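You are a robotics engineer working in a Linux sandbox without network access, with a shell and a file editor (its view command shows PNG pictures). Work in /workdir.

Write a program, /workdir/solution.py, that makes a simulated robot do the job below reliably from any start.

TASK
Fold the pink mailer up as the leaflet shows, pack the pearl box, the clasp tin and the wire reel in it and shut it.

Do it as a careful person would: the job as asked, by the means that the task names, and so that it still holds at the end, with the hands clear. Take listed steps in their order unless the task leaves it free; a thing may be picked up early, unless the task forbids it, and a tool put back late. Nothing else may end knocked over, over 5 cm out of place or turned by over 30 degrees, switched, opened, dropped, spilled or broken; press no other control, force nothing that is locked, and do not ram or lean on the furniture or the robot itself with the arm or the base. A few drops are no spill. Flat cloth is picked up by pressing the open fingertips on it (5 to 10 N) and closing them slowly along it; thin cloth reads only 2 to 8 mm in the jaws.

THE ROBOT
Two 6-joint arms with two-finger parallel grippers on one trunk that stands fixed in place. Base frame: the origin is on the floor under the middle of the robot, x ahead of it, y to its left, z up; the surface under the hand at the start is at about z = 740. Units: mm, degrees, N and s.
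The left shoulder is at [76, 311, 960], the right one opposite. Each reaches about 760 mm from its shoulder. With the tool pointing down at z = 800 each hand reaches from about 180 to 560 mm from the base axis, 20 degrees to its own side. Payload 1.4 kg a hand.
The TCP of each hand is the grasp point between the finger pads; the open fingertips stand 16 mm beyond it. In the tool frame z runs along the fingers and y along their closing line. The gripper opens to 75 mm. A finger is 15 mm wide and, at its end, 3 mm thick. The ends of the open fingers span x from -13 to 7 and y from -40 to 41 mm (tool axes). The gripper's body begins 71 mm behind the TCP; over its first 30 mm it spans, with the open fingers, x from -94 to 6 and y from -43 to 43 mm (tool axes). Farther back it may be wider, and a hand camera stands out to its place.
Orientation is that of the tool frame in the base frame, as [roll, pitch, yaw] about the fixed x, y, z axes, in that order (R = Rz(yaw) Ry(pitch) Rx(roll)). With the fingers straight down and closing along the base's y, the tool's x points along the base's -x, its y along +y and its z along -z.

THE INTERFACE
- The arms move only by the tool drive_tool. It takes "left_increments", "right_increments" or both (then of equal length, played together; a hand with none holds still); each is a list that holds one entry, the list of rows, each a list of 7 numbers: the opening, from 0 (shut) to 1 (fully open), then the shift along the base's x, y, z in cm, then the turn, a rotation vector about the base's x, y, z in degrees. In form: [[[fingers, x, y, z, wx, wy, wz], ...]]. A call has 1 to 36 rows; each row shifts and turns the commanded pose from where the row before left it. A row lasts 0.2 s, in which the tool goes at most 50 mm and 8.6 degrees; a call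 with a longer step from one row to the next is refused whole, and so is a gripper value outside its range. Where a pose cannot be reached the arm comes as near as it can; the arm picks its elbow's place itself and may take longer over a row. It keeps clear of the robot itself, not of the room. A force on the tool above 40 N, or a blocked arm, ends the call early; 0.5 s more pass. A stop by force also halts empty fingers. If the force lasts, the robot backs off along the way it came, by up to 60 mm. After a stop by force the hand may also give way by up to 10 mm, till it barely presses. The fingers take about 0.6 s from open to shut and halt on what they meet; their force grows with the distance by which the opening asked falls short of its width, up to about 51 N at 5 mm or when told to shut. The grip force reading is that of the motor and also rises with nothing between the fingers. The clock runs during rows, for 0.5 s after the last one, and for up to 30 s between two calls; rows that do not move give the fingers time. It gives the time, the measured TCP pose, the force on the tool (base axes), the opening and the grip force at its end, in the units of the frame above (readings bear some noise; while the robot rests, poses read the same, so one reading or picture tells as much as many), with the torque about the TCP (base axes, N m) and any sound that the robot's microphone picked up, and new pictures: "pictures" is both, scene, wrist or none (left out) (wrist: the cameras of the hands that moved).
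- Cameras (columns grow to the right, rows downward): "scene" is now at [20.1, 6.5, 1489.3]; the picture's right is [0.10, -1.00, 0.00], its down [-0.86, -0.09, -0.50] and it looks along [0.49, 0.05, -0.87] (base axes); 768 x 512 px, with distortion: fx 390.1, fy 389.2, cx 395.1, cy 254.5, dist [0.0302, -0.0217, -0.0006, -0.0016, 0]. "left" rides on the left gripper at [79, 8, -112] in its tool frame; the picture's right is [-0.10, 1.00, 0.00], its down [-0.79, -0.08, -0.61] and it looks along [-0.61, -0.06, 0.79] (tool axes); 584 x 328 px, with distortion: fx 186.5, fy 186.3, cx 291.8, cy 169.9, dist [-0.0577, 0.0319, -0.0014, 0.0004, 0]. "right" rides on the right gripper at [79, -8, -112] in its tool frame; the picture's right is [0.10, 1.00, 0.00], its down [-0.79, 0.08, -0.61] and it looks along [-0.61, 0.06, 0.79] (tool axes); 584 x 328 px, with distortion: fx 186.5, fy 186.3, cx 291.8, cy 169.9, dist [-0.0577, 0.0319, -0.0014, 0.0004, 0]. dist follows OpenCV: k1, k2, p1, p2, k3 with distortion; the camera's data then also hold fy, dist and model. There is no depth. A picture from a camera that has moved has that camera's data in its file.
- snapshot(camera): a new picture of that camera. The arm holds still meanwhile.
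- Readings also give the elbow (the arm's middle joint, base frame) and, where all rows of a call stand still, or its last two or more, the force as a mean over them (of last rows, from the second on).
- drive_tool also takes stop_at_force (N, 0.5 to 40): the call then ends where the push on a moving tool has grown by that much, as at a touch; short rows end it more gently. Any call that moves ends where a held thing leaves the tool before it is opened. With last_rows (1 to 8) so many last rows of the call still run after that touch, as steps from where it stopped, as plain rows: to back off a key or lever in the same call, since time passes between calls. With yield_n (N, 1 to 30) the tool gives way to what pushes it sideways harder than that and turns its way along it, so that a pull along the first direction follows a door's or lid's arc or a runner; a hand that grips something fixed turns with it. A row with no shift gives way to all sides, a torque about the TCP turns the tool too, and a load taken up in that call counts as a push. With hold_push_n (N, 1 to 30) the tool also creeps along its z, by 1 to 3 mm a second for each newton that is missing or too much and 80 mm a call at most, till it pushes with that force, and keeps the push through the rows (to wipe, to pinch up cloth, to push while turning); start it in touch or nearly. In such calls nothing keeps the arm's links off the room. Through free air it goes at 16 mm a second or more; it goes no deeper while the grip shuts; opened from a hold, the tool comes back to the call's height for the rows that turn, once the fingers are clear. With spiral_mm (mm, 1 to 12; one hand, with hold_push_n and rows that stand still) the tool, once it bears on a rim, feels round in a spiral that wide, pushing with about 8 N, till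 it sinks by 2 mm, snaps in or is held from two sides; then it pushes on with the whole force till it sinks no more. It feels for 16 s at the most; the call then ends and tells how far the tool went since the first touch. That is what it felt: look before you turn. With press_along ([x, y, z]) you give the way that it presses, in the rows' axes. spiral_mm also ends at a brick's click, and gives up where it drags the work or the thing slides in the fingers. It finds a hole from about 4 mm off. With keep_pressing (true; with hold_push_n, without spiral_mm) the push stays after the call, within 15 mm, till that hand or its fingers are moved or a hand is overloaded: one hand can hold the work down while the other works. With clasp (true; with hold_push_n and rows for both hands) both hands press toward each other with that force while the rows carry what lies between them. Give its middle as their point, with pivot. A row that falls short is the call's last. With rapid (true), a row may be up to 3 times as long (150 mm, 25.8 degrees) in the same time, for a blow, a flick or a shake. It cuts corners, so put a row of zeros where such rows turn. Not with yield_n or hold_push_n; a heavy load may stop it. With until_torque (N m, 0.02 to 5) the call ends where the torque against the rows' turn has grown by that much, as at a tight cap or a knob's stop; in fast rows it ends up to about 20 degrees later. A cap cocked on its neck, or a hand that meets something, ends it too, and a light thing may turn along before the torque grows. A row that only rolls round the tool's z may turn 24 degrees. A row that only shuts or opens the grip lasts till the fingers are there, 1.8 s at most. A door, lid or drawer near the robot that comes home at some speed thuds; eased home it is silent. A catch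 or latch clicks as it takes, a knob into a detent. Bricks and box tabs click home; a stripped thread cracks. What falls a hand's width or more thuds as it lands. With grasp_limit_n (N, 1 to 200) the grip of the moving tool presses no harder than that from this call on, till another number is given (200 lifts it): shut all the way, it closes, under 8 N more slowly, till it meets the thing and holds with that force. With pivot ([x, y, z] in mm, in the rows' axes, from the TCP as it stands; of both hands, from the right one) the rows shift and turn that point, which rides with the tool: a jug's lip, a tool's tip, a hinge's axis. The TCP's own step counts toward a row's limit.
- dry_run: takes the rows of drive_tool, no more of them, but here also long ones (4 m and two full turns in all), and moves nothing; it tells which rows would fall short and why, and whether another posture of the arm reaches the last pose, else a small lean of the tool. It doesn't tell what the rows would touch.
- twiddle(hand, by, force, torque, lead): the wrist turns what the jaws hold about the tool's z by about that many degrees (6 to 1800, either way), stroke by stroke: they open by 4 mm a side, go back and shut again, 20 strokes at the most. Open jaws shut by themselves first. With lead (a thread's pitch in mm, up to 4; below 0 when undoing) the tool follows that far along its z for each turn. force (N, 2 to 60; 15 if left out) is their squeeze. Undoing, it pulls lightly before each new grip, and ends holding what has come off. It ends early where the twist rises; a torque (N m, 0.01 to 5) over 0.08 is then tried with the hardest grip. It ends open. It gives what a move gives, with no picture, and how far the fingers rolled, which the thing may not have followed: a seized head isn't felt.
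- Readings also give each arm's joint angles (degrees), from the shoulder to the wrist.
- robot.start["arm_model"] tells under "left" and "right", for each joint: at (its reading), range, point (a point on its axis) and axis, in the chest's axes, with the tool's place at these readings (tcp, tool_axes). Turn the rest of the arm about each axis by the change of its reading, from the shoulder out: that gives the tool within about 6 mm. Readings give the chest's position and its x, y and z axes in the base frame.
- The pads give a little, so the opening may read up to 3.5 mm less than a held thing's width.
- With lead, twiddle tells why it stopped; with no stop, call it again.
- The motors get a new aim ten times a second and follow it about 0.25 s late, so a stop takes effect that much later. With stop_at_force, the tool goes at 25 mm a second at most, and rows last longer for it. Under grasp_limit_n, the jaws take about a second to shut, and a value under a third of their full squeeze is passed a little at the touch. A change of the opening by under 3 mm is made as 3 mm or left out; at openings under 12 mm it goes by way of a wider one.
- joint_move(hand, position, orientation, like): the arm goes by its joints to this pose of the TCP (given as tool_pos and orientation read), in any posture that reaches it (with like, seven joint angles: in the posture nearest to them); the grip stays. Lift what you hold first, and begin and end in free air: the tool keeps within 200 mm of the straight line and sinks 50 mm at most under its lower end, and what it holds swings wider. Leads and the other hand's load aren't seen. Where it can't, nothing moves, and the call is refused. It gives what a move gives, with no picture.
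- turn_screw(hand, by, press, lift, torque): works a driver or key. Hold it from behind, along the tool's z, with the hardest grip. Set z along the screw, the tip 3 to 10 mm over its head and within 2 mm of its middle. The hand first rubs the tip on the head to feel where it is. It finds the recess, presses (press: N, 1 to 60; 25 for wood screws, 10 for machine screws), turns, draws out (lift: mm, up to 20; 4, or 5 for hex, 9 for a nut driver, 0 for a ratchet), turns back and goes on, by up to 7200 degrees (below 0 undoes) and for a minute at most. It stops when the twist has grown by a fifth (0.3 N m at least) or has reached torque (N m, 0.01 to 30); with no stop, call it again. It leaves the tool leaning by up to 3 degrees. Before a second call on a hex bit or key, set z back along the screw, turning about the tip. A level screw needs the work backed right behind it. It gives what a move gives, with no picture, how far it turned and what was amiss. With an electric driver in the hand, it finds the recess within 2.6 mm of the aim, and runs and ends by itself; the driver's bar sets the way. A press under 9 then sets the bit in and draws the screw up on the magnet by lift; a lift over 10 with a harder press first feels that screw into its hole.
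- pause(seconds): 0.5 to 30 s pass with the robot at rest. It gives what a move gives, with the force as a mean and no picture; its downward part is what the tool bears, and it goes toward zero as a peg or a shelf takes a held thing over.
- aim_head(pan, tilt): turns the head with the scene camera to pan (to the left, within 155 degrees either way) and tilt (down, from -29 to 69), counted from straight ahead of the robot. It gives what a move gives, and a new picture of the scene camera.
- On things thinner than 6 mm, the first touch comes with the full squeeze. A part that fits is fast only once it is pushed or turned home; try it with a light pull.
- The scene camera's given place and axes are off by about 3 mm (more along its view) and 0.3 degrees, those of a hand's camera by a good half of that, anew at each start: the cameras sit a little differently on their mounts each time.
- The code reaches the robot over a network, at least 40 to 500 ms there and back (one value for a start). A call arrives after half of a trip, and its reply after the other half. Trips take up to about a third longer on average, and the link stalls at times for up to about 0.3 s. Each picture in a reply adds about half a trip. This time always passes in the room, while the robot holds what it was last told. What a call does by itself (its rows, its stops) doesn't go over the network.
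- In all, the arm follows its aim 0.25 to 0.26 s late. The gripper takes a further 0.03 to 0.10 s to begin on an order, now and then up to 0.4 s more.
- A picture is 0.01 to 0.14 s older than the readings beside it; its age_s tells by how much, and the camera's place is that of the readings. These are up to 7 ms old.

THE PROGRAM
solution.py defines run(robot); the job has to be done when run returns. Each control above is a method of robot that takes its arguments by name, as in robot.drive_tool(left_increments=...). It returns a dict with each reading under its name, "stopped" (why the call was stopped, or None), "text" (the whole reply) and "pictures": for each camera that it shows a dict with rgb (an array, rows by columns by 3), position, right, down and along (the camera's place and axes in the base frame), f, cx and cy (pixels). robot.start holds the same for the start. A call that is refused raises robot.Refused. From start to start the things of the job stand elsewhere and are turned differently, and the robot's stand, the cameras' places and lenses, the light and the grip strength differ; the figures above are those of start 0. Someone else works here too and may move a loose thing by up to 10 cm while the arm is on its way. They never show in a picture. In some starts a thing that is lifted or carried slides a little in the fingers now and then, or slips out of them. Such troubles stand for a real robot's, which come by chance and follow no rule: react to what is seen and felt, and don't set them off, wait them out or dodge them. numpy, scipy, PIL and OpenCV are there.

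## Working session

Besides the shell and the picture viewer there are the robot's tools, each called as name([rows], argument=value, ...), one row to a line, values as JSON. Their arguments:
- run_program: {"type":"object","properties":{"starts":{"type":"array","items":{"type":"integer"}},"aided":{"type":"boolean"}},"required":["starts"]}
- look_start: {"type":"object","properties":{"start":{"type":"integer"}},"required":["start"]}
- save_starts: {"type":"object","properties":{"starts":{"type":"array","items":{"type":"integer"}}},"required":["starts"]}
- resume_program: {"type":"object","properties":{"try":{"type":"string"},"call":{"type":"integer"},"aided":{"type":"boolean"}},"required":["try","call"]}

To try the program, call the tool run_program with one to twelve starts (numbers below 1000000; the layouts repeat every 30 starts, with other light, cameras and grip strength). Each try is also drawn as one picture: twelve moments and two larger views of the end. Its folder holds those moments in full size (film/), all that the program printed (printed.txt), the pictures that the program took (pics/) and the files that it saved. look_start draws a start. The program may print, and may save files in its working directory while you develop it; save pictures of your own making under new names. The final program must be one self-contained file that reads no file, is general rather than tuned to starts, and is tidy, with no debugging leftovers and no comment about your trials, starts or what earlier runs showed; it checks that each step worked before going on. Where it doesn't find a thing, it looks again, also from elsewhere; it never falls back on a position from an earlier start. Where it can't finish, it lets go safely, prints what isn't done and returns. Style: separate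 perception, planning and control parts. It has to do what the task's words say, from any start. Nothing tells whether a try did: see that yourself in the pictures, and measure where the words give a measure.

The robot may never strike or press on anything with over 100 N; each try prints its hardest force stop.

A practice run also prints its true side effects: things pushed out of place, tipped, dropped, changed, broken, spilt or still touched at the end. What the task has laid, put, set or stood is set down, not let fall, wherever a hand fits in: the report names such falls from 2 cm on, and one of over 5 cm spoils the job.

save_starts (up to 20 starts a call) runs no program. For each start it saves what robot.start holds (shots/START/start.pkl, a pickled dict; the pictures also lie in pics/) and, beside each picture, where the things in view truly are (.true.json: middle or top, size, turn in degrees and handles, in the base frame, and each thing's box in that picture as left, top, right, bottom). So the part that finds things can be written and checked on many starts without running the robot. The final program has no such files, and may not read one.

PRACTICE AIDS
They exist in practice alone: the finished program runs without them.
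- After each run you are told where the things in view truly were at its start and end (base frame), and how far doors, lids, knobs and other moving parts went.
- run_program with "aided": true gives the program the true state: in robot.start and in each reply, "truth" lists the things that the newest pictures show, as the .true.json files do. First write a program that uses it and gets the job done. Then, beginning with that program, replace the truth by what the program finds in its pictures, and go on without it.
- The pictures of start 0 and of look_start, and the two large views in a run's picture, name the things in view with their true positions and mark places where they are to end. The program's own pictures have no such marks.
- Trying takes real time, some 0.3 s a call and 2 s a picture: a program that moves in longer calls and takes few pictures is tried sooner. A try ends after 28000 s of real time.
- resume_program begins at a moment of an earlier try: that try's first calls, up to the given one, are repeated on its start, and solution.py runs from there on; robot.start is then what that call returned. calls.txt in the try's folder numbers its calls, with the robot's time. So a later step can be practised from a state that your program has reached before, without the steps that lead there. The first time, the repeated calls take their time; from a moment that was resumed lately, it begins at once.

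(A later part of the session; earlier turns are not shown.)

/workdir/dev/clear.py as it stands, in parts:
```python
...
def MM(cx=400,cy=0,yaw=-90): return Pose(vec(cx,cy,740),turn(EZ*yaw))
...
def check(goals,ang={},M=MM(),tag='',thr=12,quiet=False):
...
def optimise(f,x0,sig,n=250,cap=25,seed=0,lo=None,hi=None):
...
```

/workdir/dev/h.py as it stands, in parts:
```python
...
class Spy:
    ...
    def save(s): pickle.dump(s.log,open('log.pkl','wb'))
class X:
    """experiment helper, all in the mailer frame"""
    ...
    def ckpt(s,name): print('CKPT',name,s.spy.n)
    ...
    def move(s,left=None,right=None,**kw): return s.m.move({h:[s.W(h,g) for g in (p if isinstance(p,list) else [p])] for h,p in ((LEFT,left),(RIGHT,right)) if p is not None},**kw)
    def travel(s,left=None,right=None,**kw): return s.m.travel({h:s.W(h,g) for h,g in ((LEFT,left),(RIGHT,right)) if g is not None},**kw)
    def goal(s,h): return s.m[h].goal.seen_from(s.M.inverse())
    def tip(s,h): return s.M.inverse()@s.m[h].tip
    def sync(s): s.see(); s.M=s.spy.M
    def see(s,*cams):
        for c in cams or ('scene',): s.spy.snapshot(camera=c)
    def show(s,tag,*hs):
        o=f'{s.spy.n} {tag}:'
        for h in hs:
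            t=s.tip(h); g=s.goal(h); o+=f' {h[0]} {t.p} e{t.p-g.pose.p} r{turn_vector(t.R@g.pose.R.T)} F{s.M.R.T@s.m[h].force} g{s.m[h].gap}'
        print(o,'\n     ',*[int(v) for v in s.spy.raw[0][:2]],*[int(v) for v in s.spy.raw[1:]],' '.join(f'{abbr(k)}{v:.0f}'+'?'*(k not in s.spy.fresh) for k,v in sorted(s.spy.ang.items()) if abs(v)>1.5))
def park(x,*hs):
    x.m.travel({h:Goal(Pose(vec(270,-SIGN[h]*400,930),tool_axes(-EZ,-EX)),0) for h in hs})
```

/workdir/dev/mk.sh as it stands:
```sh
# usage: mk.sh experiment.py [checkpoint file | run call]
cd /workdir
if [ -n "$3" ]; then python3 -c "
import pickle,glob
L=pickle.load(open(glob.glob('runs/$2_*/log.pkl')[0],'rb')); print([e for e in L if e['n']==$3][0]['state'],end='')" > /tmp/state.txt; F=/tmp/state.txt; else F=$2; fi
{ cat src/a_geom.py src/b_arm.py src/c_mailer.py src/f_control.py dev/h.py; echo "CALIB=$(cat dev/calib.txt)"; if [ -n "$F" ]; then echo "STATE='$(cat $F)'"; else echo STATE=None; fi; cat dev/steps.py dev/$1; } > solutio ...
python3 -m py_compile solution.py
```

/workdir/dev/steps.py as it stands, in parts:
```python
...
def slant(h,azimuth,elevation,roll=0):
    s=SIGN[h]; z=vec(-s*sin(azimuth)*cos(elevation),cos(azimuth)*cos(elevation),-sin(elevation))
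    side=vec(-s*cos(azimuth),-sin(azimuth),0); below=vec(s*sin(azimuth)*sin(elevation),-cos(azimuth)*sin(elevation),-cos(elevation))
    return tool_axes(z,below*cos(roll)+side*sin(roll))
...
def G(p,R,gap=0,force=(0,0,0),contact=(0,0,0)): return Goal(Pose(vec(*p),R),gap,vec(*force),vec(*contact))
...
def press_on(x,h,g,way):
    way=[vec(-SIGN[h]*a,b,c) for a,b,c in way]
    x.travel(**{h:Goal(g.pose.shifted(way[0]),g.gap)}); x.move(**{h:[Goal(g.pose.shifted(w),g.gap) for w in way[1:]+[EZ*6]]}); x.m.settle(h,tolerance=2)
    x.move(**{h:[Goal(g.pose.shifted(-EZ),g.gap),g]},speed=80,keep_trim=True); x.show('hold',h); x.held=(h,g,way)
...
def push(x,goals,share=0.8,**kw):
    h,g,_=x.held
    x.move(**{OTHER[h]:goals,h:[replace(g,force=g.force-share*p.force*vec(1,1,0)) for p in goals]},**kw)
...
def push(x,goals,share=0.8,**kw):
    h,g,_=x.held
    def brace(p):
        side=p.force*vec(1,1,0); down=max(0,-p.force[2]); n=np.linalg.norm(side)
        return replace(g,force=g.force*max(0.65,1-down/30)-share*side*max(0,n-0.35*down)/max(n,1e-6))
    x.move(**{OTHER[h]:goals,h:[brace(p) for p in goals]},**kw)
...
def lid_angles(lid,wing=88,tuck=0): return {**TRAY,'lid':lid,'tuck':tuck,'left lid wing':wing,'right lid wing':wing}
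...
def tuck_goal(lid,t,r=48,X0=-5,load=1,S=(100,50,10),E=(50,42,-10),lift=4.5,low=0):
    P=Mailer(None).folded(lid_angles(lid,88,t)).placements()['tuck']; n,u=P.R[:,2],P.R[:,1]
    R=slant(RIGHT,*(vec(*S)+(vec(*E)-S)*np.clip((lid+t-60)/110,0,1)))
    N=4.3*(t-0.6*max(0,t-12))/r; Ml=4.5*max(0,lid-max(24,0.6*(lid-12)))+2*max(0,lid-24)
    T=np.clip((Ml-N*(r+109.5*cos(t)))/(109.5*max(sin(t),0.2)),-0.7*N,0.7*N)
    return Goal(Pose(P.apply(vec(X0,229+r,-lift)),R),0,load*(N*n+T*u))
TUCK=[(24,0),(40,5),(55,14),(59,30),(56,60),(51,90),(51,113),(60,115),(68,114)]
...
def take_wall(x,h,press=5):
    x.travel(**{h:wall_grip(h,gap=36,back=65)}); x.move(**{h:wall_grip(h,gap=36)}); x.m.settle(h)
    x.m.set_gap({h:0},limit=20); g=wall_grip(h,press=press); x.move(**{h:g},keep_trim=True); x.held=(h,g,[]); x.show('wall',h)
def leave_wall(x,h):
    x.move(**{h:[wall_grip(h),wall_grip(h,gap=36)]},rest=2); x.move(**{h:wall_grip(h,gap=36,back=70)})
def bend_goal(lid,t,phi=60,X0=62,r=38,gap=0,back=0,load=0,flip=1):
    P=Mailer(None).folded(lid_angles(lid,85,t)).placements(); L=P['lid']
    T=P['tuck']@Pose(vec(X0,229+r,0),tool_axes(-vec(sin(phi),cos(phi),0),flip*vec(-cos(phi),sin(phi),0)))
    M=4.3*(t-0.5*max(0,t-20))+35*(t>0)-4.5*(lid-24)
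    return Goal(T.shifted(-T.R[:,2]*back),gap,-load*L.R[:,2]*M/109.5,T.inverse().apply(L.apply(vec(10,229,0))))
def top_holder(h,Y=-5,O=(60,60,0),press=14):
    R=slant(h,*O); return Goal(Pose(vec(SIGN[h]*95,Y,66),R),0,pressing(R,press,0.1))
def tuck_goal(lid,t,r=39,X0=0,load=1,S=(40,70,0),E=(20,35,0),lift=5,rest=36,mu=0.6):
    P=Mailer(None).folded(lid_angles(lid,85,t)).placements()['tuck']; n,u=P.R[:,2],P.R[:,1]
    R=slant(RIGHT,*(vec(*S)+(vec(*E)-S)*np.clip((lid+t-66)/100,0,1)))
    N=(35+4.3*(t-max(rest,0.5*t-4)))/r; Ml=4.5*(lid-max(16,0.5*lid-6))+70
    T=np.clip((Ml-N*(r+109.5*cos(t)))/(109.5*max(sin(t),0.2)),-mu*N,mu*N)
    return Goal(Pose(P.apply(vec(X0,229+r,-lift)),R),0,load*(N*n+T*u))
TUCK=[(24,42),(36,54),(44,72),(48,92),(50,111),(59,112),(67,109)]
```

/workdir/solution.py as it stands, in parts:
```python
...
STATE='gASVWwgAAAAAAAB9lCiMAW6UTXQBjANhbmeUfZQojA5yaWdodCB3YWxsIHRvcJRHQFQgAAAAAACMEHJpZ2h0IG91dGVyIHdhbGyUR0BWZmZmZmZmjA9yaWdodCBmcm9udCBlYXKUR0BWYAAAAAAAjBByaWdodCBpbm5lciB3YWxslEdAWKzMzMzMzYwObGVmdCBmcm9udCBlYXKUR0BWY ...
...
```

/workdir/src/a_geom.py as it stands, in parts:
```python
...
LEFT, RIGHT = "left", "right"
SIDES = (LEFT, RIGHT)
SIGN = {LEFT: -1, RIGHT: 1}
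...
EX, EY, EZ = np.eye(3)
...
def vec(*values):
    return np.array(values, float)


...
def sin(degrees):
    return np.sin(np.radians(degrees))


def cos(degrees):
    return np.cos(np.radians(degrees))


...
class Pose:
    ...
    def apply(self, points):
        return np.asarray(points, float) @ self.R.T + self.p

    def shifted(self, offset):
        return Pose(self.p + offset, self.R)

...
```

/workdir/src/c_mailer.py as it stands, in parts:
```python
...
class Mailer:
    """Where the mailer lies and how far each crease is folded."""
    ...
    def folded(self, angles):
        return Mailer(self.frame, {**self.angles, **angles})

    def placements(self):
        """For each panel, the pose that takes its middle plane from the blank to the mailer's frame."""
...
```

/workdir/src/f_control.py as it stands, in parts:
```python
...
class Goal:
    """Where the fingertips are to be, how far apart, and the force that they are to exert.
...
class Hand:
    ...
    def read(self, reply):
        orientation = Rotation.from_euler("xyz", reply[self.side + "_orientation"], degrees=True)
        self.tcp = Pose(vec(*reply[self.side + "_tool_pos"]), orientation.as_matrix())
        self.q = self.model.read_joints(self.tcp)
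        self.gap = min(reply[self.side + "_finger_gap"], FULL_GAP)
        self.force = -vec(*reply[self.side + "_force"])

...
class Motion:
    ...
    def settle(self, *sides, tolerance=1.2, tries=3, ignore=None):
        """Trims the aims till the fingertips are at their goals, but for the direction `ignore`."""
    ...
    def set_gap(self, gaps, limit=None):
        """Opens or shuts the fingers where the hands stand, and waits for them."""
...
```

```bash
cd /workdir; cat >> dev/steps.py <<'EOF'
def bend(x,top=72,L1=16,X0=40):
    h=RIGHT; L0=x.spy.ang['lid']; bg=lambda L,t,**k: bend_goal(L,t,10,X0,30,flip=-1,**k)
    x.travel(right=bg(L0,0,gap=40,back=50)); x.move(right=bg(L0,0,gap=40)); x.m.settle(h,tolerance=2)
    x.m.set_gap({h:0},limit=200); x.see(); x.show('grip',h)
    push(x,[bg(L0+(L1-L0)*min(1,2*s),top*s,load=1) for s in (0.25,0.5,0.75,1)],speed=70); x.spy.pause(seconds=3); x.see(); x.show('bent',h)
    push(x,[bg(26,45),bg(26,42,gap=30),bg(26,42,gap=30,back=45)],speed=70); x.see(); x.show('off',h)
def tuck(x):
    h=RIGHT; tg=lambda L,t,**k: tuck_goal(L,t,S=(20,70,-50),E=(10,32,-20),**k); a=x.spy.ang
    s=tg(a['lid'],a['tuck'],load=0,lift=25)
    x.move(right=Goal(x.goal(h).pose.shifted(EZ*60))); x.travel(right=s); x.m.settle(h,tolerance=2); x.move(right=tg(a['lid'],a['tuck'],load=0),speed=40,keep_trim=True); x.see(); x.show('ready',h)
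    for L,t in TUCK[1:]:
        push(x,[tg(L,t)],speed=40,keep_trim=True); x.see(); x.show(f'{L} {t}',h)
    x.m.settle(h); x.see(); x.show('settled',LEFT,RIGHT)
EOF
cat > dev/e31.py <<'EOF'
def run(robot):
    x=X(robot,8,STATE)
    try:
        x.sync(); x.travel(**{h:G((SIGN[h]*210,-20,150),slant(h,45,40,0)) for h in SIDES})
        press_on(x,LEFT,top_holder(LEFT,-35,(80,50,-20)),[(-45,0,50)])
        bend(x); x.ckpt('bent'); tuck(x); x.ckpt('in')
    finally: x.spy.save()
EOF
sh dev/mk.sh e31.py 058 361
cat > dev/t.py <<'EOF'
exec(open('/workdir/dev/clear.py').read())
M=MM(444,-4,-85); H=top_holder(LEFT,-35,(80,50,-20))
for L,t in TUCK: check({RIGHT:tuck_goal(L,t,S=(20,70,-50),E=(10,32,-20)),LEFT:H},lid_angles(L,85,t),M,f'{L} {t}',thr=15)
for L,t,b in ((24,0,50),(24,0,0),(16,72,0),(26,42,45)): check({RIGHT:bend_goal(L,t,10,40,30,3,b,flip=-1),LEFT:H},lid_angles(L,85,t),M,f'b{L} {t}',thr=15)
EOF
python3 dev/t.py | cut -c1-250
```

```text
24 42  r q[ 44.  36.  67.  58.  96. -32.] mg30 wind8 l q[ 24.  20. 126.   6.  60. -63.] mg47 wind76 | l.body-tuck 4, r.finger-tuck 15
36 54  r q[ 47.  24.  93.  36. 102. -21.] mg52 wind9 l q[ 24.  20. 126.   6.  60. -63.] mg47 wind76 | l.finger-tuck 5, l.finger-left lid wing 9
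44 72  r q[ 50.  19. 110.  16. 108. -11.] mg65 wind10 l q[ 24.  20. 126.   6.  60. -63.] mg47 wind76 | l.finger-left lid wing 5, l.finger-tuck 7
48 92  r q[ 51.  19. 121.  -3. 114.  -4.] mg54 wind11 l q[ 24.  20. 126.   6.  60. -63.] mg47 wind76 | l.finger-left lid wing 3, l.finger-tuck 8, body-body 13
50 111  r q[ 52.  21. 128. -19. 119.   1.] mg47 wind13 l q[ 24.  20. 126.   6.  60. -63.] mg47 wind76 | l.finger-left lid wing 3, l.finger-tuck 9, body-body 13
59 112  r q[ 53.  24. 131. -26. 121.   2.] mg44 wind15 l q[ 24.  20. 126.   6.  60. -63.] mg47 wind76 | l.finger-left lid wing 5, body-body 6, l.finger-tuck 8, l.finger-lid 9
67 109  r q[ 53.  26. 132. -30. 122.   3.] mg43 wind19 l q[ 24.  20. 126.   6.  60. -63.] mg47 wind76 | body-body 2, l.finger-left lid wing 4, l.finger-lid 5, l.finger-tuck 9, finger-body 13, r.finger-tuck 14
b24 0  r q[ 40.  21.  79.  56.  94. -58.] mg32 wind0 l q[ 24.  20. 126.   6.  60. -63.] mg47 wind76 | 
b24 0  r q[ 39.  26.  82.  47.  94. -58.] mg41 wind0 l q[ 24.  20. 126.   6.  60. -63.] mg47 wind76 | r.finger-tuck -4
b16 72  r q[ 51.  36. 140. -81. 126. -86.] mg7 wind0 l q[ 24.  20. 126.   6.  60. -63.] mg47 wind76 | r.finger-tuck -4, l.body-tuck 15
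b26 42  r q[ 56.   6. 142. -28. 126. -67.] mg33 wind0 l q[ 24.  20. 126.   6.  60. -63.] mg47 wind76 | l.body-tuck 6
```

```bash
cd /workdir; cat > dev/t.py <<'EOF'
exec(open('/workdir/dev/clear.py').read())
M=MM(444,0,-88)
def f(a,b,c,d,e,g,u,v,w,quiet=True):
    H=top_holder(LEFT,-35,O=(u,v,w))
    out=[check({RIGHT:tuck_goal(L,t,S=(a,b,c),E=(d,e,g)),LEFT:H},lid_angles(L,86,t),M,f'{L} {t}',quiet=quiet,thr=20) for L,t in TUCK[::2]]
    out+=[check({RIGHT:bend_goal(L,t,10,40,28,3,flip=-1),LEFT:H},lid_angles(L,85,t),M,f'b{L} {t}',quiet=quiet,thr=20) for L,t in ((24,0),(15,70))]
    return [[(e[0]+8*e[1].startswith('l.finger'),e[1]) for e in o if not (e[1].startswith('l.finger-left') and 'wing' not in e[1]) and not (k>3 and e[1]=='r.finger-tuck')] for k,o in enumerate(out)]
x=optimise(f,(30,70,-30,30,35,-30,70,55,75),(12,6,20,12,5,20,10,5,12),n=130,lo=(0,50,-90,0,25,-90,30,50,30),hi=(100,85,90,70,50,90,100,75,130))
f(*x,quiet=False)
EOF
time python3 dev/t.py | cut -c1-330
```

```text
[22, 74, 13, 8, 37, -82, 76, 50, 117] [(18, 'r.finger-tuck'), (19, 'r.finger-tuck'), (19, 'r.finger-front wall'), (21, 'l.finger-left lid wing'), (21, 'r.finger-tuck'), (22, 'r.joint')]
24 42  r q[38. 42. 55. 67. 94. 26.] mg20 wind7 l q[ 11.  32. 119.   8.  55.  60.] mg53 wind65 | l.finger-left outer wall 17, l.finger-left wall top 17, r.finger-tuck 18
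44 72  r q[ 50.  23. 102.  25. 108.  -7.] mg63 wind11 l q[ 11.  32. 119.   8.  55.  60.] mg53 wind65 | l.finger-left lid wing 16, l.finger-left outer wall 17, l.finger-left wall top 17
50 111  r q[ 58.  28. 118.  -7. 125. -43.] mg53 wind12 l q[ 11.  32. 119.   8.  55.  60.] mg53 wind65 | l.finger-left lid wing 13, l.finger-left outer wall 17, l.finger-left wall top 17
67 109  r q[ 60.  33. 122. -16. 127. -47.] mg50 wind14 l q[ 11.  32. 119.   8.  55.  60.] mg53 wind65 | l.finger-left lid wing 14, l.finger-left outer wall 17, l.finger-left wall top 17, r.finger-tuck 19, r.finger-front wall 19
b24 0  r q[ 40.  27.  81.  48.  95. -55.] mg40 wind0 l q[ 11.  32. 119.   8.  55.  60.] mg53 wind65 | r.finger-tuck -4, l.finger-left outer wall 17, l.finger-left wall top 17
b15 70  r q[ 53.  33. 137. -71. 130. -83.] mg17 wind0 l q[ 11.  32. 119.   8.  55.  60.] mg53 wind65 | r.finger-tuck -4, l.finger-left outer wall 17, l.finger-left wall top 17
real	0m22.606s
user	0m22.666s
sys	0m0.064s
```

```bash
cd /workdir; sed -i 's/tg=lambda L,t,\*\*k: tuck_goal(L,t,S=(20,70,-50),E=(10,32,-20),\*\*k)/tg=lambda L,t,**k: tuck_goal(L,t,S=(22,72,0),E=(10,36,-80),**k)/' dev/steps.py; sed -i 's/top_holder(LEFT,-35,(80,50,-20))/top_holder(LEFT,-35,(76,52,105))/' dev/e31.py; sh dev/mk.sh e31.py 058 361; grep -c "S=(22,72,0)" solution.py
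```

```text
1
```

resume_program(try="058_start8", call=361, aided=true)

```text
start 8: the program ran to its end; ended at 710 s after 40 calls; force stops 0; side effects: mailer left side is still touched; mailer left roll is still touched; picture: runs/065_start8/film.png
truly, at the start (base frame, mm): pink mailer middle [394.0, -21.0, 741.0], turned -88.0 degrees; pearl box middle [666.0, 266.0, 748.0], turned 91.0 degrees; pink mailer inside top [398.0, -21.0, 743.0], turned -88.0 degrees; clasp tin middle [423.0, 296.0, 748.0], turned 148.0 degrees; wire reel middle [491.0, -398.0, 748.0], turned 29.0 degrees; pink mailer right wall top middle [400.0, -186.0, 741.0], turned to 0.0 degrees (shut 90.0, open 0.0); pink mailer right outer wall middle [399.0, -151.0, 741.0], turned to -0.0 degrees (shut 90.0, open 0.0); pink mailer right front ear middle [312.0, -144.0, 741.0], turned to -0.0 degrees (shut 90.0, open 0.0); pink mailer right inner wall middle [402.0, -220.0, 741.0], turned to 0.0 degrees (shut 90.0, open 0.0); pink mailer left front ear middle [303.0, 95.0, 741.0], turned to -0.0 degrees (shut 90.0, open 0.0); pink mailer left outer wall middle [389.0, 109.0, 741.0], turned to -0.0 degrees (shut 90.0, open 0.0); pink mailer left wall top middle [387.0, 144.0, 741.0], turned to 0.0 degrees (shut 90.0, open 0.0); pink mailer right back ear middle [485.0, -138.0, 741.0], turned to 0.0 degrees (shut 90.0, open 0.0); pink mailer left inner wall middle [386.0, 178.0, 741.0], turned to 0.0 degrees (shut 90.0, open 0.0); pink mailer front wall middle [306.0, -25.0, 741.0], turned to 0.0 degrees (shut 90.0, open 0.0); pink mailer left back ear middle [476.0, 102.0, 741.0], turned to 0.0 degrees (shut 90.0, open 0.0)
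truly, at the end (base frame, mm): pink mailer middle [443.0, -5.0, 742.0], turned -85.0 degrees; pearl box middle [666.0, 266.0, 748.0], turned 91.0 degrees; pink mailer inside top [447.0, -4.0, 743.0], turned -85.0 degrees; clasp tin middle [424.0, 268.0, 748.0], turned 147.0 degrees; wire reel middle [491.0, -398.0, 748.0], turned 29.0 degrees; pink mailer left wall top middle [435.0, 89.0, 804.0], turned to 93.5 degrees (shut 90.0, open 0.0); pink mailer left front ear middle [403.0, 87.0, 772.0], turned to 90.0 degrees (shut 90.0, open 0.0); pink mailer front wall middle [387.0, -10.0, 773.0], turned to 89.6 degrees (shut 90.0, open 0.0); pink mailer left outer wall middle [435.0, 93.0, 773.0], turned to 90.4 degrees (shut 90.0, open 0.0); pink mailer left inner wall middle [435.0, 86.0, 773.0], turned to 85.8 degrees (shut 90.0, open 0.0); pink mailer left lid wing middle [457.0, 102.0, 851.0], turned to 39.8 degrees (shut 90.0, open 0.0); pink mailer lid middle [480.0, -1.0, 856.0], turned to 21.3 degrees (shut 90.0, open 0.0); pink mailer tuck flap middle [433.0, -6.0, 913.0], turned to 55.9 degrees (shut 90.0, open 0.0); pink mailer right front ear middle [420.0, -102.0, 772.0], turned to 89.5 degrees (shut 90.0, open 0.0); pink mailer right wall top middle [452.0, -99.0, 804.0], turned to 94.9 degrees (shut 90.0, open 0.0); pink mailer right inner wall middle [452.0, -96.0, 773.0], turned to 85.3 degrees (shut 90.0, open 0.0)
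truly, parts that move: pink mailer right wall top turns from 90 (shut) to 0 (open) degrees: 0 at the start, 0 to 95.2 on the way, 94.9 at the end; pink mailer right outer wall turns from 90 (shut) to 0 (open) degrees: -0 at the start, -0 to 89.6 on the way, 89.6 at the end; pink mailer right front ear turns from 90 (shut) to 0 (open) degrees: -0 at the start, -0 to 89.5 on the way, 89.5 at the end; pink mailer right inner wall turns from 90 (shut) to 0 (open) degrees: 0 at the start, 0 to 98.7 on the way, 85.3 at the end; pink mailer left front ear turns from 90 (shut) to 0 (open) degrees: -0 at the start, -0 to 90 on the way, 90 at the end; pink mailer left outer wall turns from 90 (shut) to 0 (open) degrees: -0 at the start, -0 to 90.4 on the way, 90.4 at the end; pink mailer left wall top turns from 90 (shut) to 0 (open) degrees: 0 at the start, 0 to 94.6 on the way, 93.5 at the end; pink mailer right back ear turns from 90 (shut) to 0 (open) degrees: 0 at the start, 0 to 0 on the way, 0 at the end
 LFE90 LIW98 LLW83 LOW90 LWT81 lid23 RBE90? RFE90? RIW99? RLW83 ROW90 RWT80
375 grip: r [ 40.2   9.8 194.1] e[ 0.2  1.7 -0.3] r[-0.1 -0.5  0.2] F[-1.4  1.2 -0.5] g2.2 
      444 -4 -85 0 BW91 FW90 LBE90? LFE90 LIW98 LLW79 LOW90 LWT81 lid19 RBE90? RFE90? RIW99? RLW78 ROW90? RWT80
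378 bent: r [ 41.5   5.1 173.8] e[1.5 2.8 1. ] r[0.5 0.  0.7] F[-2.8  2.9 -2.6] g2.2 
      445 -3 -84 0 BW88 FW90 LBE90? LFE90 LIW98 LLW50 LOW90 LWT81 lid16 RBE90? RFE90? RIW99 RLW52 ROW90 RWT81 tuck73
380 off: r [ 51.4 -51.3 192.9] e[ 3.6  2.4 -1.8] r[ 0.3 -0.1  0.3] F[ 0.9 -0.5  0.2] g30.1 
      444 -4 -85 0 BW88 FW90 LBE90? LFE90 LIW92 LLW48 LOW90 LWT88 lid20 RBE90? RFE90? RIW99? RLW51 ROW90? RWT86 tuck40
CKPT bent 380
385 ready: r [  2.3  -2.3 190.8] e[ 2.3  1.9 -3.4] r[-0.8 -0.4 -0.3] F[ 0.7 -1.8 -1. ] g0.0 
      444 -4 -85 0 BW89 FW90 LBE90? LFE90 LIW92 LLW48 LOW90 LWT88 lid20 RBE90? RFE90? RIW93 RLW51 ROW90? RWT86 tuck40
387 36 54: r [ -1.5 -19.5 167.9] e[-1.5 21.8  6.3] r[ 3.7  1.  -1.8] F[ 0.9 -2.8 -4.1] g0.0 
      444 -5 -85 0 BW89? FW90 LBE90? LFE90 LIW86 LLW44 LOW90 LWT94 lid26 RBE90? RFE90 RIW85 RLW50 ROW90? RWT95 tuck65
389 44 72: r [ -2.6 -21.7 153.8] e[-2.6 30.5 19.3] r[ 6.1  2.6 -2.1] F[ 3.3 -4.1 -5.6] g0.0 
      444 -5 -85 0 BW89? FW90 LBE90? LFE90 LIW86 LLW39 LOW90 LWT95 lid26 RBE90? RFE90 RIW85 RLW46 ROW90? RWT95 tuck87
391 48 92: r [ -2.3 -32.  126.6] e[-2.3 17.9 11.7] r[ 3.1  2.5 -1.4] F[-0.5  0.  -3.7] g0.0 
      444 -5 -85 0 BW89? FW90 LBE90? LFE90 LIW86 LLW38 LOW90 LWT94 lid26 RBE90? RFE90 RIW85 RLW44 ROW90? RWT95 tuck108
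393 50 111: r [  6.3 -35.7  94.2] e[ 6.3  5.6 -8.9] r[-1.3  0.3 -0.9] F[ 0.4  0.3 -0.1] g0.0 
      444 -5 -85 0 BW89? FW90 LBE90? LFE90 LIW86 LLW40 LOW90 LWT94 lid21 RBE90? RFE90 RIW85 RLW43 ROW90? RWT95 tuck56
395 59 112: r [  5.  -35.5  84.1] e[ 5.   9.9 -2.7] r[-0.2  1.  -0.9] F[-2.6  1.2 -2. ] g0.0 
      444 -5 -85 0 BW90 FW90 LBE90? LFE90 LIW86 LLW40 LOW90 LWT94 lid21 RBE90? RFE90 RIW85 RLW43? ROW90? RWT95 tuck56
397 67 109: r [  3.4 -36.8  76.4] e[ 3.4 12.8  3.9] r[ 1.2  1.3 -1.2] F[ 1.5 -1.4  1.2] g0.0 
      444 -5 -85 0 BW90? FW90 LBE90? LFE90 LIW86 LLW40 LOW90 LWT94 lid21 RBE90? RFE90 RIW85 RLW43? ROW90? RWT95 tuck56
401 settled: l [-93.5 -37.4  66.4] e[ 1.5 -2.4  0.4] r[-1.  -0.5 -0.1] F[  1.3  -3.7 -13.6] g0.0 r [  0.7 -49.9  71.6] e[ 0.7 -0.3 -0.9] r[-0.3 -0.3 -0. ] F[-0.3 -0.5  0.9] g0.0 
      443 -5 -85 0 BW90? FW90 LBE90? LFE90 LIW86 LLW40 LOW90 LWT94 lid21 RBE90? RFE90 RIW85 RLW43? ROW90? RWT95 tuck56
CKPT in 401
```

```bash
cd /workdir; cat >> dev/steps.py <<'EOF'
def bend(x,top=58,L1=31,X0=40,low=66):
    h=RIGHT; L0=x.spy.ang['lid']; bg=lambda L,t,**k: bend_goal(L,t,10,X0,30,flip=-1,**k)
    x.travel(right=bg(L0+3,0,gap=40,back=50)); x.move(right=bg(L0+3,0,gap=40)); x.m.settle(h,tolerance=2)
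    x.m.set_gap({h:0},limit=200); x.see(); x.show('grip',h)
    push(x,[bg(L,0,load=1.5) for L in np.linspace(L0,low,4)[1:]],speed=70); x.spy.pause(seconds=2); x.see(); x.show('low',h)
    push(x,[bg(low+(L1-low)*s,top*s,load=1) for s in (0.25,0.5,0.75,1)],speed=70); x.spy.pause(seconds=3); x.see(); x.show('bent',h)
    push(x,[bg(36,36),bg(36,33,gap=30),bg(36,33,gap=30,back=45)],speed=70); x.see(); x.show('off',h)
def tuck_goal(lid,t,r=39,X0=0,load=1,S=(40,70,0),E=(20,35,0),lift=5,rest=25,mu=0.7):
    P=Mailer(None).folded(lid_angles(lid,85,t)).placements()['tuck']; n,u=P.R[:,2],P.R[:,1]
    R=slant(RIGHT,*(vec(*S)+(vec(*E)-S)*np.clip((lid+t-66)/100,0,1)))
    N=(35+4.3*(t-max(rest,0.5*t-4)))/r; Ml=4.5*(lid-26)+120
    T=np.clip((Ml-N*(r+109.5*cos(t)))/(109.5*max(sin(t),0.2)),-mu*N,mu*N)
    return Goal(Pose(P.apply(vec(X0,229+r,-lift)),R),0,load*(N*n+T*u))
TUCK=[(34,33),(46,48),(50,70),(50,92),(51,110),(59,111),(67,109)]
EOF
sh dev/mk.sh e31.py 058 361
```

```text
(no output)
```

resume_program(try="058_start8", call=361, aided=true)

```text
start 8: the program ran to its end; ended at 712 s after 43 calls; force stops 0; side effects: mailer flap is still touched; mailer left side is still touched; mailer left roll is still touched; picture: runs/066_start8/film.png
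truly, at the start (base frame, mm): pink mailer middle [394.0, -21.0, 741.0], turned -88.0 degrees; pearl box middle [666.0, 266.0, 748.0], turned 91.0 degrees; pink mailer inside top [398.0, -21.0, 743.0], turned -88.0 degrees; clasp tin middle [423.0, 296.0, 748.0], turned 148.0 degrees; wire reel middle [491.0, -398.0, 748.0], turned 29.0 degrees; pink mailer right wall top middle [400.0, -186.0, 741.0], turned to 0.0 degrees (shut 90.0, open 0.0); pink mailer right outer wall middle [399.0, -151.0, 741.0], turned to -0.0 degrees (shut 90.0, open 0.0); pink mailer right front ear middle [312.0, -144.0, 741.0], turned to -0.0 degrees (shut 90.0, open 0.0); pink mailer right inner wall middle [402.0, -220.0, 741.0], turned to 0.0 degrees (shut 90.0, open 0.0); pink mailer left front ear middle [303.0, 95.0, 741.0], turned to -0.0 degrees (shut 90.0, open 0.0); pink mailer left outer wall middle [389.0, 109.0, 741.0], turned to -0.0 degrees (shut 90.0, open 0.0); pink mailer left wall top middle [387.0, 144.0, 741.0], turned to 0.0 degrees (shut 90.0, open 0.0); pink mailer right back ear middle [485.0, -138.0, 741.0], turned to 0.0 degrees (shut 90.0, open 0.0); pink mailer left inner wall middle [386.0, 178.0, 741.0], turned to 0.0 degrees (shut 90.0, open 0.0); pink mailer front wall middle [306.0, -25.0, 741.0], turned to 0.0 degrees (shut 90.0, open 0.0); pink mailer left back ear middle [476.0, 102.0, 741.0], turned to 0.0 degrees (shut 90.0, open 0.0)
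truly, at the end (base frame, mm): pink mailer middle [468.0, 11.0, 742.0], turned -69.0 degrees; pearl box middle [666.0, 266.0, 748.0], turned 91.0 degrees; clasp tin middle [424.0, 268.0, 748.0], turned 147.0 degrees; wire reel middle [491.0, -398.0, 748.0], turned 29.0 degrees; pink mailer tuck flap middle [394.0, -18.0, 806.0], turned to 32.0 degrees (shut 90.0, open 0.0); pink mailer left wall top middle [433.0, 99.0, 805.0], turned to 86.5 degrees (shut 90.0, open 0.0); pink mailer left front ear middle [404.0, 88.0, 772.0], turned to 89.5 degrees (shut 90.0, open 0.0); pink mailer left lid wing middle [434.0, 91.0, 788.0], turned to 88.8 degrees (shut 90.0, open 0.0); pink mailer left outer wall middle [432.0, 103.0, 773.0], turned to 89.6 degrees (shut 90.0, open 0.0); pink mailer front wall middle [415.0, -10.0, 773.0], turned to 89.6 degrees (shut 90.0, open 0.0); pink mailer lid middle [468.0, 11.0, 811.0], turned to 81.9 degrees (shut 90.0, open 0.0); pink mailer right lid wing middle [497.0, -72.0, 788.0], turned to 88.8 degrees (shut 90.0, open 0.0); pink mailer right wall top middle [502.0, -78.0, 804.0], turned to 93.8 degrees (shut 90.0, open 0.0); pink mailer right inner wall middle [500.0, -75.0, 773.0], turned to 85.5 degrees (shut 90.0, open 0.0); pink mailer right outer wall middle [503.0, -81.0, 773.0], turned to 89.6 degrees (shut 90.0, open 0.0); leaflet middle [812.0, 12.0, 873.0], turned -92.0 degrees
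truly, parts that move: pink mailer right wall top turns from 90 (shut) to 0 (open) degrees: 0 at the start, 0 to 95 on the way, 93.8 at the end; pink mailer right outer wall turns from 90 (shut) to 0 (open) degrees: -0 at the start, -0 to 89.6 on the way, 89.6 at the end; pink mailer right front ear turns from 90 (shut) to 0 (open) degrees: -0 at the start, -0 to 89.5 on the way, 89.5 at the end; pink mailer right inner wall turns from 90 (shut) to 0 (open) degrees: 0 at the start, 0 to 98.7 on the way, 85.5 at the end; pink mailer left front ear turns from 90 (shut) to 0 (open) degrees: -0 at the start, -0 to 90 on the way, 89.5 at the end; pink mailer left outer wall turns from 90 (shut) to 0 (open) degrees: -0 at the start, -0 to 90.3 on the way, 89.6 at the end; pink mailer left wall top turns from 90 (shut) to 0 (open) degrees: 0 at the start, 0 to 86.6 on the way, 86.5 at the end; pink mailer right back ear turns from 90 (shut) to 0 (open) degrees: 0 at the start, 0 to 0 on the way, 0 at the end
WT81
379 low: r [ 39.9 -70.7 125.3] e[-0.1 -4.  -0.3] r[ 0.2 -0.2 -0.2] F[-0.8  1.4 -6.6] g2.2 
      443 -5 -86 0 BW91? FW90 LBE90? LFE90 LIW93 LLW89 LOW90 LWT86 lid62 RBE90? RFE90 RIW99? RLW88 ROW90? RWT95 tuck2
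   MARGIN right [ 40.  -24.3 161.8] [ 57.4  37.2 145.3 -91.1 133.5 -83.8]
382 bent: r [ 38.4 -26.3 162.5] e[-1.6 -1.9  0.7] r[-0.8 -1.7  0. ] F[-2.8  3.7 -3.3] g2.0 
      446 -4 -85 1 BW91? FW90 LBE90? LFE90 LIW93 LLW88 LOW90 LWT86 lid35 RBE90? RFE90 RIW85 RLW85 ROW90? RWT94 tuck54
384 off: r [ 47.7 -71.5 183.7] e[-0.1 -0.5 -0.6] r[-0.  -0.5 -0.2] F[ 0.6 -1.4  0.9] g29.9 
      445 -5 -85 0 BW88 FW90 LBE90? LFE90 LIW93 LLW86 LOW90 LWT86 lid35 RBE90? RFE90 RIW85? RLW85 ROW90? RWT94 tuck28
CKPT bent 384
388 ready: r [  1.4 -30.9 177.5] e[ 1.4  0.1 -3.2] r[-0.8 -0.3  0. ] F[ 2.3 -2.6 -0.9] g0.0 
      445 -5 -85 0 BW89 FW90 LBE90? LFE90 LIW93 LLW86 LOW90 LWT86 lid34 RBE90? RFE90 RIW85? RLW85 ROW90? RWT94 tuck29
390 46 48: r [  2.2 -55.  140.5] e[ 2.2  1.5 -6.3] r[-1.4 -0.2 -0.5] F[ 2.7 -1.7 -1.7] g0.0 
      445 -5 -85 0 BW89? FW90 LBE90? LFE90 LIW93 LLW88 LOW90 LWT86 lid49 RBE90? RFE90 RIW85 RLW88 ROW90 RWT94 tuck41
392 50 70: r [  2.6 -60.3 117.2] e[ 2.6 -0.8 -6.6] r[-1.8 -0.9 -0.6] F[-0.1  1.9 -1.8] g0.0 
      445 -5 -85 0 BW89? FW90 LBE90? LFE90 LIW93 LLW88 LOW90 LWT86 lid61 RBE90? RFE90 RIW86 RLW88 ROW90 RWT94 tuck40
394 50 92: r [  3.3 -49.2 110.8] e[ 3.3  2.4 -0.2] r[-0.7 -0.4 -0.9] F[ 0.   1.6 -4.9] g0.0 
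      455 1 -79 0 BW89? FW90 LBE90? LFE90 LIW93 LLW89 LOW90 LWT87 lid64 RBE90? RFE90 RIW86 RLW88 ROW90 RWT94 tuck40
396 51 110: r [  4.9 -39.1  98.5] e[ 4.9  3.5 -3.2] r[-0.9 -0.5 -1.1] F[ 0.2  2.1 -2.5] g0.0 
      464 8 -72 0 BW89? FW90 LBE90? LFE90 LIW93 LLW89 LOW90 LWT87 lid70 RBE90? RFE90 RIW86 RLW88 ROW90 RWT94 tuck38
398 59 111: r [  5.  -41.2  87.3] e[5.  5.  0.3] r[-0.4 -0.2 -1.4] F[-1.2  3.9 -4.1] g0.0 
      465 8 -71 0 BW89? FW90 LBE90? LFE90 LIW93 LLW89 LOW90 LWT86 lid76 RBE90? RFE90 RIW86 RLW89 ROW90 RWT94 tuck38
400 67 109: r [  5.6 -38.8  79.3] e[ 5.6 10.8  6.8] r[ 0.8 -0.2 -2. ] F[-2.3  2.1 -3. ] g0.0 
      468 11 -69 0 BW89? FW90 LBE90? LFE90 LIW93 LLW89 LOW90 LWT86 lid80 RBE90? RFE90 RIW86 RLW89 ROW90? RWT94 tuck36
404 settled: l [-95.4 -37.2  65.7] e[-0.4 -2.2 -0.3] r[-0.8 -0.   0. ] F[  2.4  -3.9 -13. ] g0.0 r [ -0.9 -49.6  70.8] e[-0.9  0.  -1.7] r[ 0.1  0.2 -0.1] F[-0.  -0.2 -0.6] g0.0 
      468 11 -69 0 BW89? FW90 LBE90? LFE90 LIW93 LLW89 LOW90 LWT86 lid82 RBE90? RFE90 RIW86 RLW89 ROW90? RWT94 tuck32
CKPT in 404
```

```bash
cd /workdir; cat > dev/e32.py <<'EOF'
def run(robot):
    x=X(robot,8,STATE); h=RIGHT
    try:
        x.sync(); take_wall(x,LEFT,press=0)
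        def sweep(R,press,tag,d=EX,amp=14,at=(25,-5)):
            P=Pose(vec(*at,3),R)
            x.travel(right=Goal(P.shifted(EZ*100))); x.move(right=Goal(P.shifted(EZ*6))); x.m.settle(h,tolerance=2)
            x.move(right=[Goal(P),Goal(P,0,-EZ*press)],speed=60,keep_trim=True); p0=x.tip(h).p; o=[]
            for f in np.arange(2,amp+1,2):
                F=d*f-EZ*press
                if x.held: x.move(right=Goal(P,0,F),left=replace(x.held[1],force=-d*max(0,f-3)),keep_trim=True,speed=60)
                else: x.move(right=Goal(P,0,F),keep_trim=True,speed=60)
                m=x.M.R.T@x.m[h].force; o.append(f'{f}: {(x.tip(h).p-p0)@d:.1f} ({m@d:.1f},{-m[2]:.1f})')
                if (x.tip(h).p-p0)@d>18: break
            x.see(); print(tag,' '.join(o),x.spy.raw[:2])
            Q=Pose(x.tip(h).p,R); x.move(right=[Goal(Q,0,-EZ*press),Goal(Q.shifted(EZ*5)),Goal(Q.shifted(EZ*100))],**({'left':x.held[1]} if x.held else {}))
        sweep(slant(h,10,65,0),10,'finger el65 roll0 +X',EX,16,(15,0))
        sweep(slant(h,10,65,-80),10,'finger el65 roll-80 -Y',-EY,16,(25,10))
        leave_wall(x,LEFT); x.held=None; x.sync()
        sweep(slant(h,10,65,0),12,'table',EX,14,(15,0))
    finally: x.spy.save()
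EOF
sh dev/mk.sh e32.py 058 340
```

```text
(no output)
```

resume_program(try="058_start8", call=340, aided=true)

```text
start 8: the program ran to its end; ended at 673 s after 50 calls; force stops 0; side effects: mailer flap is still touched; picture: runs/067_start8/film.png
truly, at the start (base frame, mm): pink mailer middle [394.0, -21.0, 741.0], turned -88.0 degrees; pearl box middle [666.0, 266.0, 748.0], turned 91.0 degrees; pink mailer inside top [398.0, -21.0, 743.0], turned -88.0 degrees; clasp tin middle [423.0, 296.0, 748.0], turned 148.0 degrees; wire reel middle [491.0, -398.0, 748.0], turned 29.0 degrees; pink mailer right wall top middle [400.0, -186.0, 741.0], turned to 0.0 degrees (shut 90.0, open 0.0); pink mailer right outer wall middle [399.0, -151.0, 741.0], turned to -0.0 degrees (shut 90.0, open 0.0); pink mailer right front ear middle [312.0, -144.0, 741.0], turned to -0.0 degrees (shut 90.0, open 0.0); pink mailer right inner wall middle [402.0, -220.0, 741.0], turned to 0.0 degrees (shut 90.0, open 0.0); pink mailer left front ear middle [303.0, 95.0, 741.0], turned to -0.0 degrees (shut 90.0, open 0.0); pink mailer left outer wall middle [389.0, 109.0, 741.0], turned to -0.0 degrees (shut 90.0, open 0.0); pink mailer left wall top middle [387.0, 144.0, 741.0], turned to 0.0 degrees (shut 90.0, open 0.0); pink mailer right back ear middle [485.0, -138.0, 741.0], turned to 0.0 degrees (shut 90.0, open 0.0); pink mailer left inner wall middle [386.0, 178.0, 741.0], turned to 0.0 degrees (shut 90.0, open 0.0); pink mailer front wall middle [306.0, -25.0, 741.0], turned to 0.0 degrees (shut 90.0, open 0.0); pink mailer left back ear middle [476.0, 102.0, 741.0], turned to 0.0 degrees (shut 90.0, open 0.0)
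truly, at the end (base frame, mm): pink mailer middle [439.0, 7.0, 742.0], turned -86.0 degrees; pearl box middle [666.0, 266.0, 748.0], turned 91.0 degrees; pink mailer inside top [443.0, 7.0, 743.0], turned -86.0 degrees; clasp tin middle [424.0, 268.0, 748.0], turned 147.0 degrees; wire reel middle [491.0, -398.0, 748.0], turned 29.0 degrees; pink mailer lid middle [498.0, 11.0, 859.0], turned to -1.2 degrees (shut 90.0, open 0.0); pink mailer front wall middle [383.0, 3.0, 773.0], turned to 89.4 degrees (shut 90.0, open 0.0); pink mailer left wall top middle [432.0, 102.0, 805.0], turned to 85.0 degrees (shut 90.0, open 0.0); pink mailer right wall top middle [446.0, -88.0, 805.0], turned to 81.5 degrees (shut 90.0, open 0.0); pink mailer back wall middle [496.0, 11.0, 773.0], turned to 89.5 degrees (shut 90.0, open 0.0); pink mailer right inner wall middle [446.0, -85.0, 775.0], turned to 97.8 degrees (shut 90.0, open 0.0); pink mailer left inner wall middle [433.0, 98.0, 774.0], turned to 94.3 degrees (shut 90.0, open 0.0); pink mailer left outer wall middle [432.0, 105.0, 773.0], turned to 89.6 degrees (shut 90.0, open 0.0); pink mailer right outer wall middle [446.0, -92.0, 773.0], turned to 89.6 degrees (shut 90.0, open 0.0); pink mailer right lid wing middle [507.0, -99.0, 860.0], turned to -2.5 degrees (shut 90.0, open 0.0); pink mailer tuck flap middle [500.0, 11.0, 942.0], turned to 0.2 degrees (shut 90.0, open 0.0)
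truly, parts that move: pink mailer right wall top turns from 90 (shut) to 0 (open) degrees: 0 at the start, 0 to 81.5 on the way, 81.5 at the end; pink mailer right outer wall turns from 90 (shut) to 0 (open) degrees: -0 at the start, -0 to 89.6 on the way, 89.6 at the end; pink mailer right front ear turns from 90 (shut) to 0 (open) degrees: -0 at the start, -0 to -0 on the way, -0 at the end; pink mailer right inner wall turns from 90 (shut) to 0 (open) degrees: 0 at the start, 0 to 98.8 on the way, 97.8 at the end; pink mailer left front ear turns from 90 (shut) to 0 (open) degrees: -0 at the start, -0 to -0 on the way, -0 at the end; pink mailer left outer wall turns from 90 (shut) to 0 (open) degrees: -0 at the start, -0 to 90.4 on the way, 89.6 at the end; pink mailer left wall top turns from 90 (shut) to 0 (open) degrees: 0 at the start, 0 to 85.7 on the way, 85 at the end; pink mailer right back ear turns from 90 (shut) to 0 (open) degrees: 0 at the start, 0 to 0 on the way, 0 at the end
an: row 1 (row 1: the arm would meet the other arm; short by 19.
   ! 373 left hand out of reach, approached as far as the arm can: row 1 (row 1: the arm would meet the other arm; short by 10.0 mm and 2.0 degrees) | right hand out of reach, approached as far as the arm can: row 1 (row 1: the arm would meet the other arm; short by 18
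finger el65 roll-80 -Y 2: 0.0 (-0.7,-0.2) 4: 0.0 (-0.8,1.4) 6: -0.0 (-0.6,0.8) 8: -0.0 (-0.7,0.5) 10: 0.3 (-1.3,0.1) 12: 0.3 (-0.3,-0.0) 14: 0.3 (-0.5,1.3) 16: 0.3 (0.0,0.1) ([439.0, 7.0, 741.0], -86.0)
   ! 375 right hand out of reach, approached as far as the arm can: row 1 (row 1: the arm would meet the other arm; short by 9.0 mm and 7.0 degrees)
   ! 376 left hand out of reach, approached as far as the arm can: row 1 (row 1: the arm would meet the other arm; short by 11.0 mm and 2.0 degrees)
   ! 380 right hand out of reach, approached as far as the arm can: row 1 (row 1: the arm would meet the other arm; short by 9.0 mm and 0.0 degrees)
   ! 381 right hand out of reach, approached as far as the arm can: row 1 (row 1: the arm would meet the other arm; short by 11.0 mm and 0.0 degrees)
   ! 382 right hand out of reach, approached as far as the arm can: row 1 (row 1: the arm would meet the other arm; short by 21.0 mm and 2.0 degrees)
   ! 383 right hand out of reach, approached as far as the arm can: row 1 (row 1: the arm would meet the other arm; short by 20.0 mm and 2.0 degrees)
   ! 384 right hand out of reach, approached as far as the arm can: row 1 (row 1: the arm would meet the other arm; short by 24.0 mm and 3.0 degrees)
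   ! 385 right hand out of reach, approached as far as the arm can: row 1 (row 1: the arm would meet the other arm; short by 26.0 mm and 3.0 degrees)
   ! 386 right hand out of reach, approached as far as the arm can: row 1 (row 1: the arm would meet the other arm; short by 29.0 mm and 4.0 degrees)
   ! 387 right hand out of reach, approached as far as the arm can: row 1 (row 1: the arm would meet the other arm; short by 28.0 mm and 4.0 degrees)
   ! 388 right hand out of reach, approached as far as the arm can: row 1 (row 1: the arm would meet the other arm; short by 30.0 mm and 4.0 degrees)
table 2: 0.0 (-0.1,0.5) 4: 0.1 (0.9,0.5) 6: 0.1 (-0.2,-0.1) 8: 0.4 (0.2,1.0) 10: 0.4 (-0.0,-0.2) 12: 0.4 (0.3,-0.0) 14: 0.4 (-0.3,-0.0) ([439.0, 7.0, 742.0], -86.0)
   ! 390 right hand out of reach, approached as far as the arm can: row 1 (row 1: the arm would meet the other arm; short by 34.0 mm and 6.0 degrees)
```

```bash
cd /workdir; python3 - <<'EOF'
s=open('dev/e32.py').read()
s=s.replace("""        sweep(slant(h,10,65,0),10,'finger el65 roll0 +X',EX,16,(15,0))
        sweep(slant(h,10,65,-80),10,'finger el65 roll-80 -Y',-EY,16,(25,10))
        leave_wall(x,LEFT); x.held=None; x.sync()
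        sweep(slant(h,10,65,0),12,'table',EX,14,(15,0))""","""        sweep(slant(h,10,62,10),8,'finger -Y',-EY,14,(58,0))
        sweep(slant(h,10,62,10),8,'finger +Y',EY,14,(58,-14))
        park(x,RIGHT); leave_wall(x,LEFT); x.held=None; park(x,LEFT); x.sync()
        sweep(slant(h,10,62,10),14,'table',EY,14,(0,-8))""").replace("np.arange(2,amp+1,2)","np.arange(2,amp+1,1.5)")
open('dev/e32.py','w').write(s)
EOF
sh dev/mk.sh e32.py 058 340
```

```text
(no output)
```

resume_program(try="058_start8", call=340, aided=true)

```text
start 8: the program ran to its end; ended at 691 s after 53 calls; force stops 0; side effects: none; picture: runs/068_start8/film.png
truly, at the start (base frame, mm): pink mailer middle [394.0, -21.0, 741.0], turned -88.0 degrees; pearl box middle [666.0, 266.0, 748.0], turned 91.0 degrees; pink mailer inside top [398.0, -21.0, 743.0], turned -88.0 degrees; clasp tin middle [423.0, 296.0, 748.0], turned 148.0 degrees; wire reel middle [491.0, -398.0, 748.0], turned 29.0 degrees; pink mailer right wall top middle [400.0, -186.0, 741.0], turned to 0.0 degrees (shut 90.0, open 0.0); pink mailer right outer wall middle [399.0, -151.0, 741.0], turned to -0.0 degrees (shut 90.0, open 0.0); pink mailer right front ear middle [312.0, -144.0, 741.0], turned to -0.0 degrees (shut 90.0, open 0.0); pink mailer right inner wall middle [402.0, -220.0, 741.0], turned to 0.0 degrees (shut 90.0, open 0.0); pink mailer left front ear middle [303.0, 95.0, 741.0], turned to -0.0 degrees (shut 90.0, open 0.0); pink mailer left outer wall middle [389.0, 109.0, 741.0], turned to -0.0 degrees (shut 90.0, open 0.0); pink mailer left wall top middle [387.0, 144.0, 741.0], turned to 0.0 degrees (shut 90.0, open 0.0); pink mailer right back ear middle [485.0, -138.0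, 741.0], turned to 0.0 degrees (shut 90.0, open 0.0); pink mailer left inner wall middle [386.0, 178.0, 741.0], turned to 0.0 degrees (shut 90.0, open 0.0); pink mailer front wall middle [306.0, -25.0, 741.0], turned to 0.0 degrees (shut 90.0, open 0.0); pink mailer left back ear middle [476.0, 102.0, 741.0], turned to 0.0 degrees (shut 90.0, open 0.0)
truly, at the end (base frame, mm): pink mailer middle [457.0, -7.0, 741.0], turned -85.0 degrees; pearl box middle [666.0, 266.0, 748.0], turned 91.0 degrees; pink mailer inside top [461.0, -6.0, 743.0], turned -85.0 degrees; clasp tin middle [424.0, 268.0, 748.0], turned 147.0 degrees; wire reel middle [491.0, -398.0, 748.0], turned 29.0 degrees; pink mailer lid middle [516.0, -2.0, 859.0], turned to -1.5 degrees (shut 90.0, open 0.0); pink mailer right wall top middle [465.0, -101.0, 805.0], turned to 80.5 degrees (shut 90.0, open 0.0); pink mailer front wall middle [401.0, -11.0, 773.0], turned to 89.4 degrees (shut 90.0, open 0.0); pink mailer back wall middle [514.0, -2.0, 773.0], turned to 89.5 degrees (shut 90.0, open 0.0); pink mailer tuck flap middle [519.0, -1.0, 942.0], turned to -0.7 degrees (shut 90.0, open 0.0); pink mailer right inner wall middle [465.0, -98.0, 775.0], turned to 98.7 degrees (shut 90.0, open 0.0); pink mailer right lid wing middle [526.0, -112.0, 860.0], turned to -2.6 degrees (shut 90.0, open 0.0); pink mailer right outer wall middle [465.0, -105.0, 773.0], turned to 89.6 degrees (shut 90.0, open 0.0); pink mailer left wall top middle [449.0, 88.0, 805.0], turned to 78.8 degrees (shut 90.0, open 0.0); pink mailer left inner wall middle [450.0, 85.0, 775.0], turned to 100.4 degrees (shut 90.0, open 0.0); pink mailer left lid wing middle [507.0, 108.0, 860.0], turned to 1.2 degrees (shut 90.0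, open 0.0)
truly, parts that move: pink mailer right wall top turns from 90 (shut) to 0 (open) degrees: 0 at the start, 0 to 80.5 on the way, 80.5 at the end; pink mailer right outer wall turns from 90 (shut) to 0 (open) degrees: -0 at the start, -0 to 89.6 on the way, 89.6 at the end; pink mailer right front ear turns from 90 (shut) to 0 (open) degrees: -0 at the start, -0 to -0 on the way, -0 at the end; pink mailer right inner wall turns from 90 (shut) to 0 (open) degrees: 0 at the start, 0 to 98.8 on the way, 98.7 at the end; pink mailer left front ear turns from 90 (shut) to 0 (open) degrees: -0 at the start, -0 to -0 on the way, -0 at the end; pink mailer left outer wall turns from 90 (shut) to 0 (open) degrees: -0 at the start, -0 to 89.7 on the way, 89.7 at the end; pink mailer left wall top turns from 90 (shut) to 0 (open) degrees: 0 at the start, 0 to 81.1 on the way, 78.8 at the end; pink mailer right back ear turns from 90 (shut) to 0 (open) degrees: 0 at the start, 0 to 0 on the way, 0 at the end
348 wall: l [-95.1 -17.   40.9] e[-0.6 -2.  -1.1] r[-0.3 -0.1 -0.2] F[-0.2 -0.1  1.2] g8.8 
      439 -4 -86 0 BW89 FW89 LBE90? LFE90? LIW99 LOW90 LWT81 RBE90? RFE90? RIW99 RLW-3? ROW90 RWT80
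finger -Y 2.0: 1.7 (4.5,6.3) 3.5: 2.5 (2.7,6.7) 5.0: 2.5 (3.5,8.4) 6.5: 2.7 (5.3,9.1) 8.0: 4.2 (6.6,8.1) 9.5: 5.2 (7.1,6.0) 11.0: 6.6 (5.9,6.6) 12.5: 8.9 (5.8,6.9) 14.0: 9.6 (6.0,6.9) ([441.0, -7.0, 743.0], -92.0)
finger +Y 2.0: 1.1 (3.3,9.1) 3.5: 2.4 (3.9,8.1) 5.0: 3.9 (2.5,6.8) 6.5: 20.0 (2.8,3.7) ([442.0, -6.0, 742.0], -86.0)
table 2.0: 1.9 (1.1,14.5) 3.5: 1.7 (5.3,14.4) 5.0: 1.9 (7.4,14.6) 6.5: 1.9 (5.4,14.9) 8.0: 11.4 (3.2,9.9) 9.5: 26.2 (0.9,6.0) ([455.0, -7.0, 741.0], -86.0)
```

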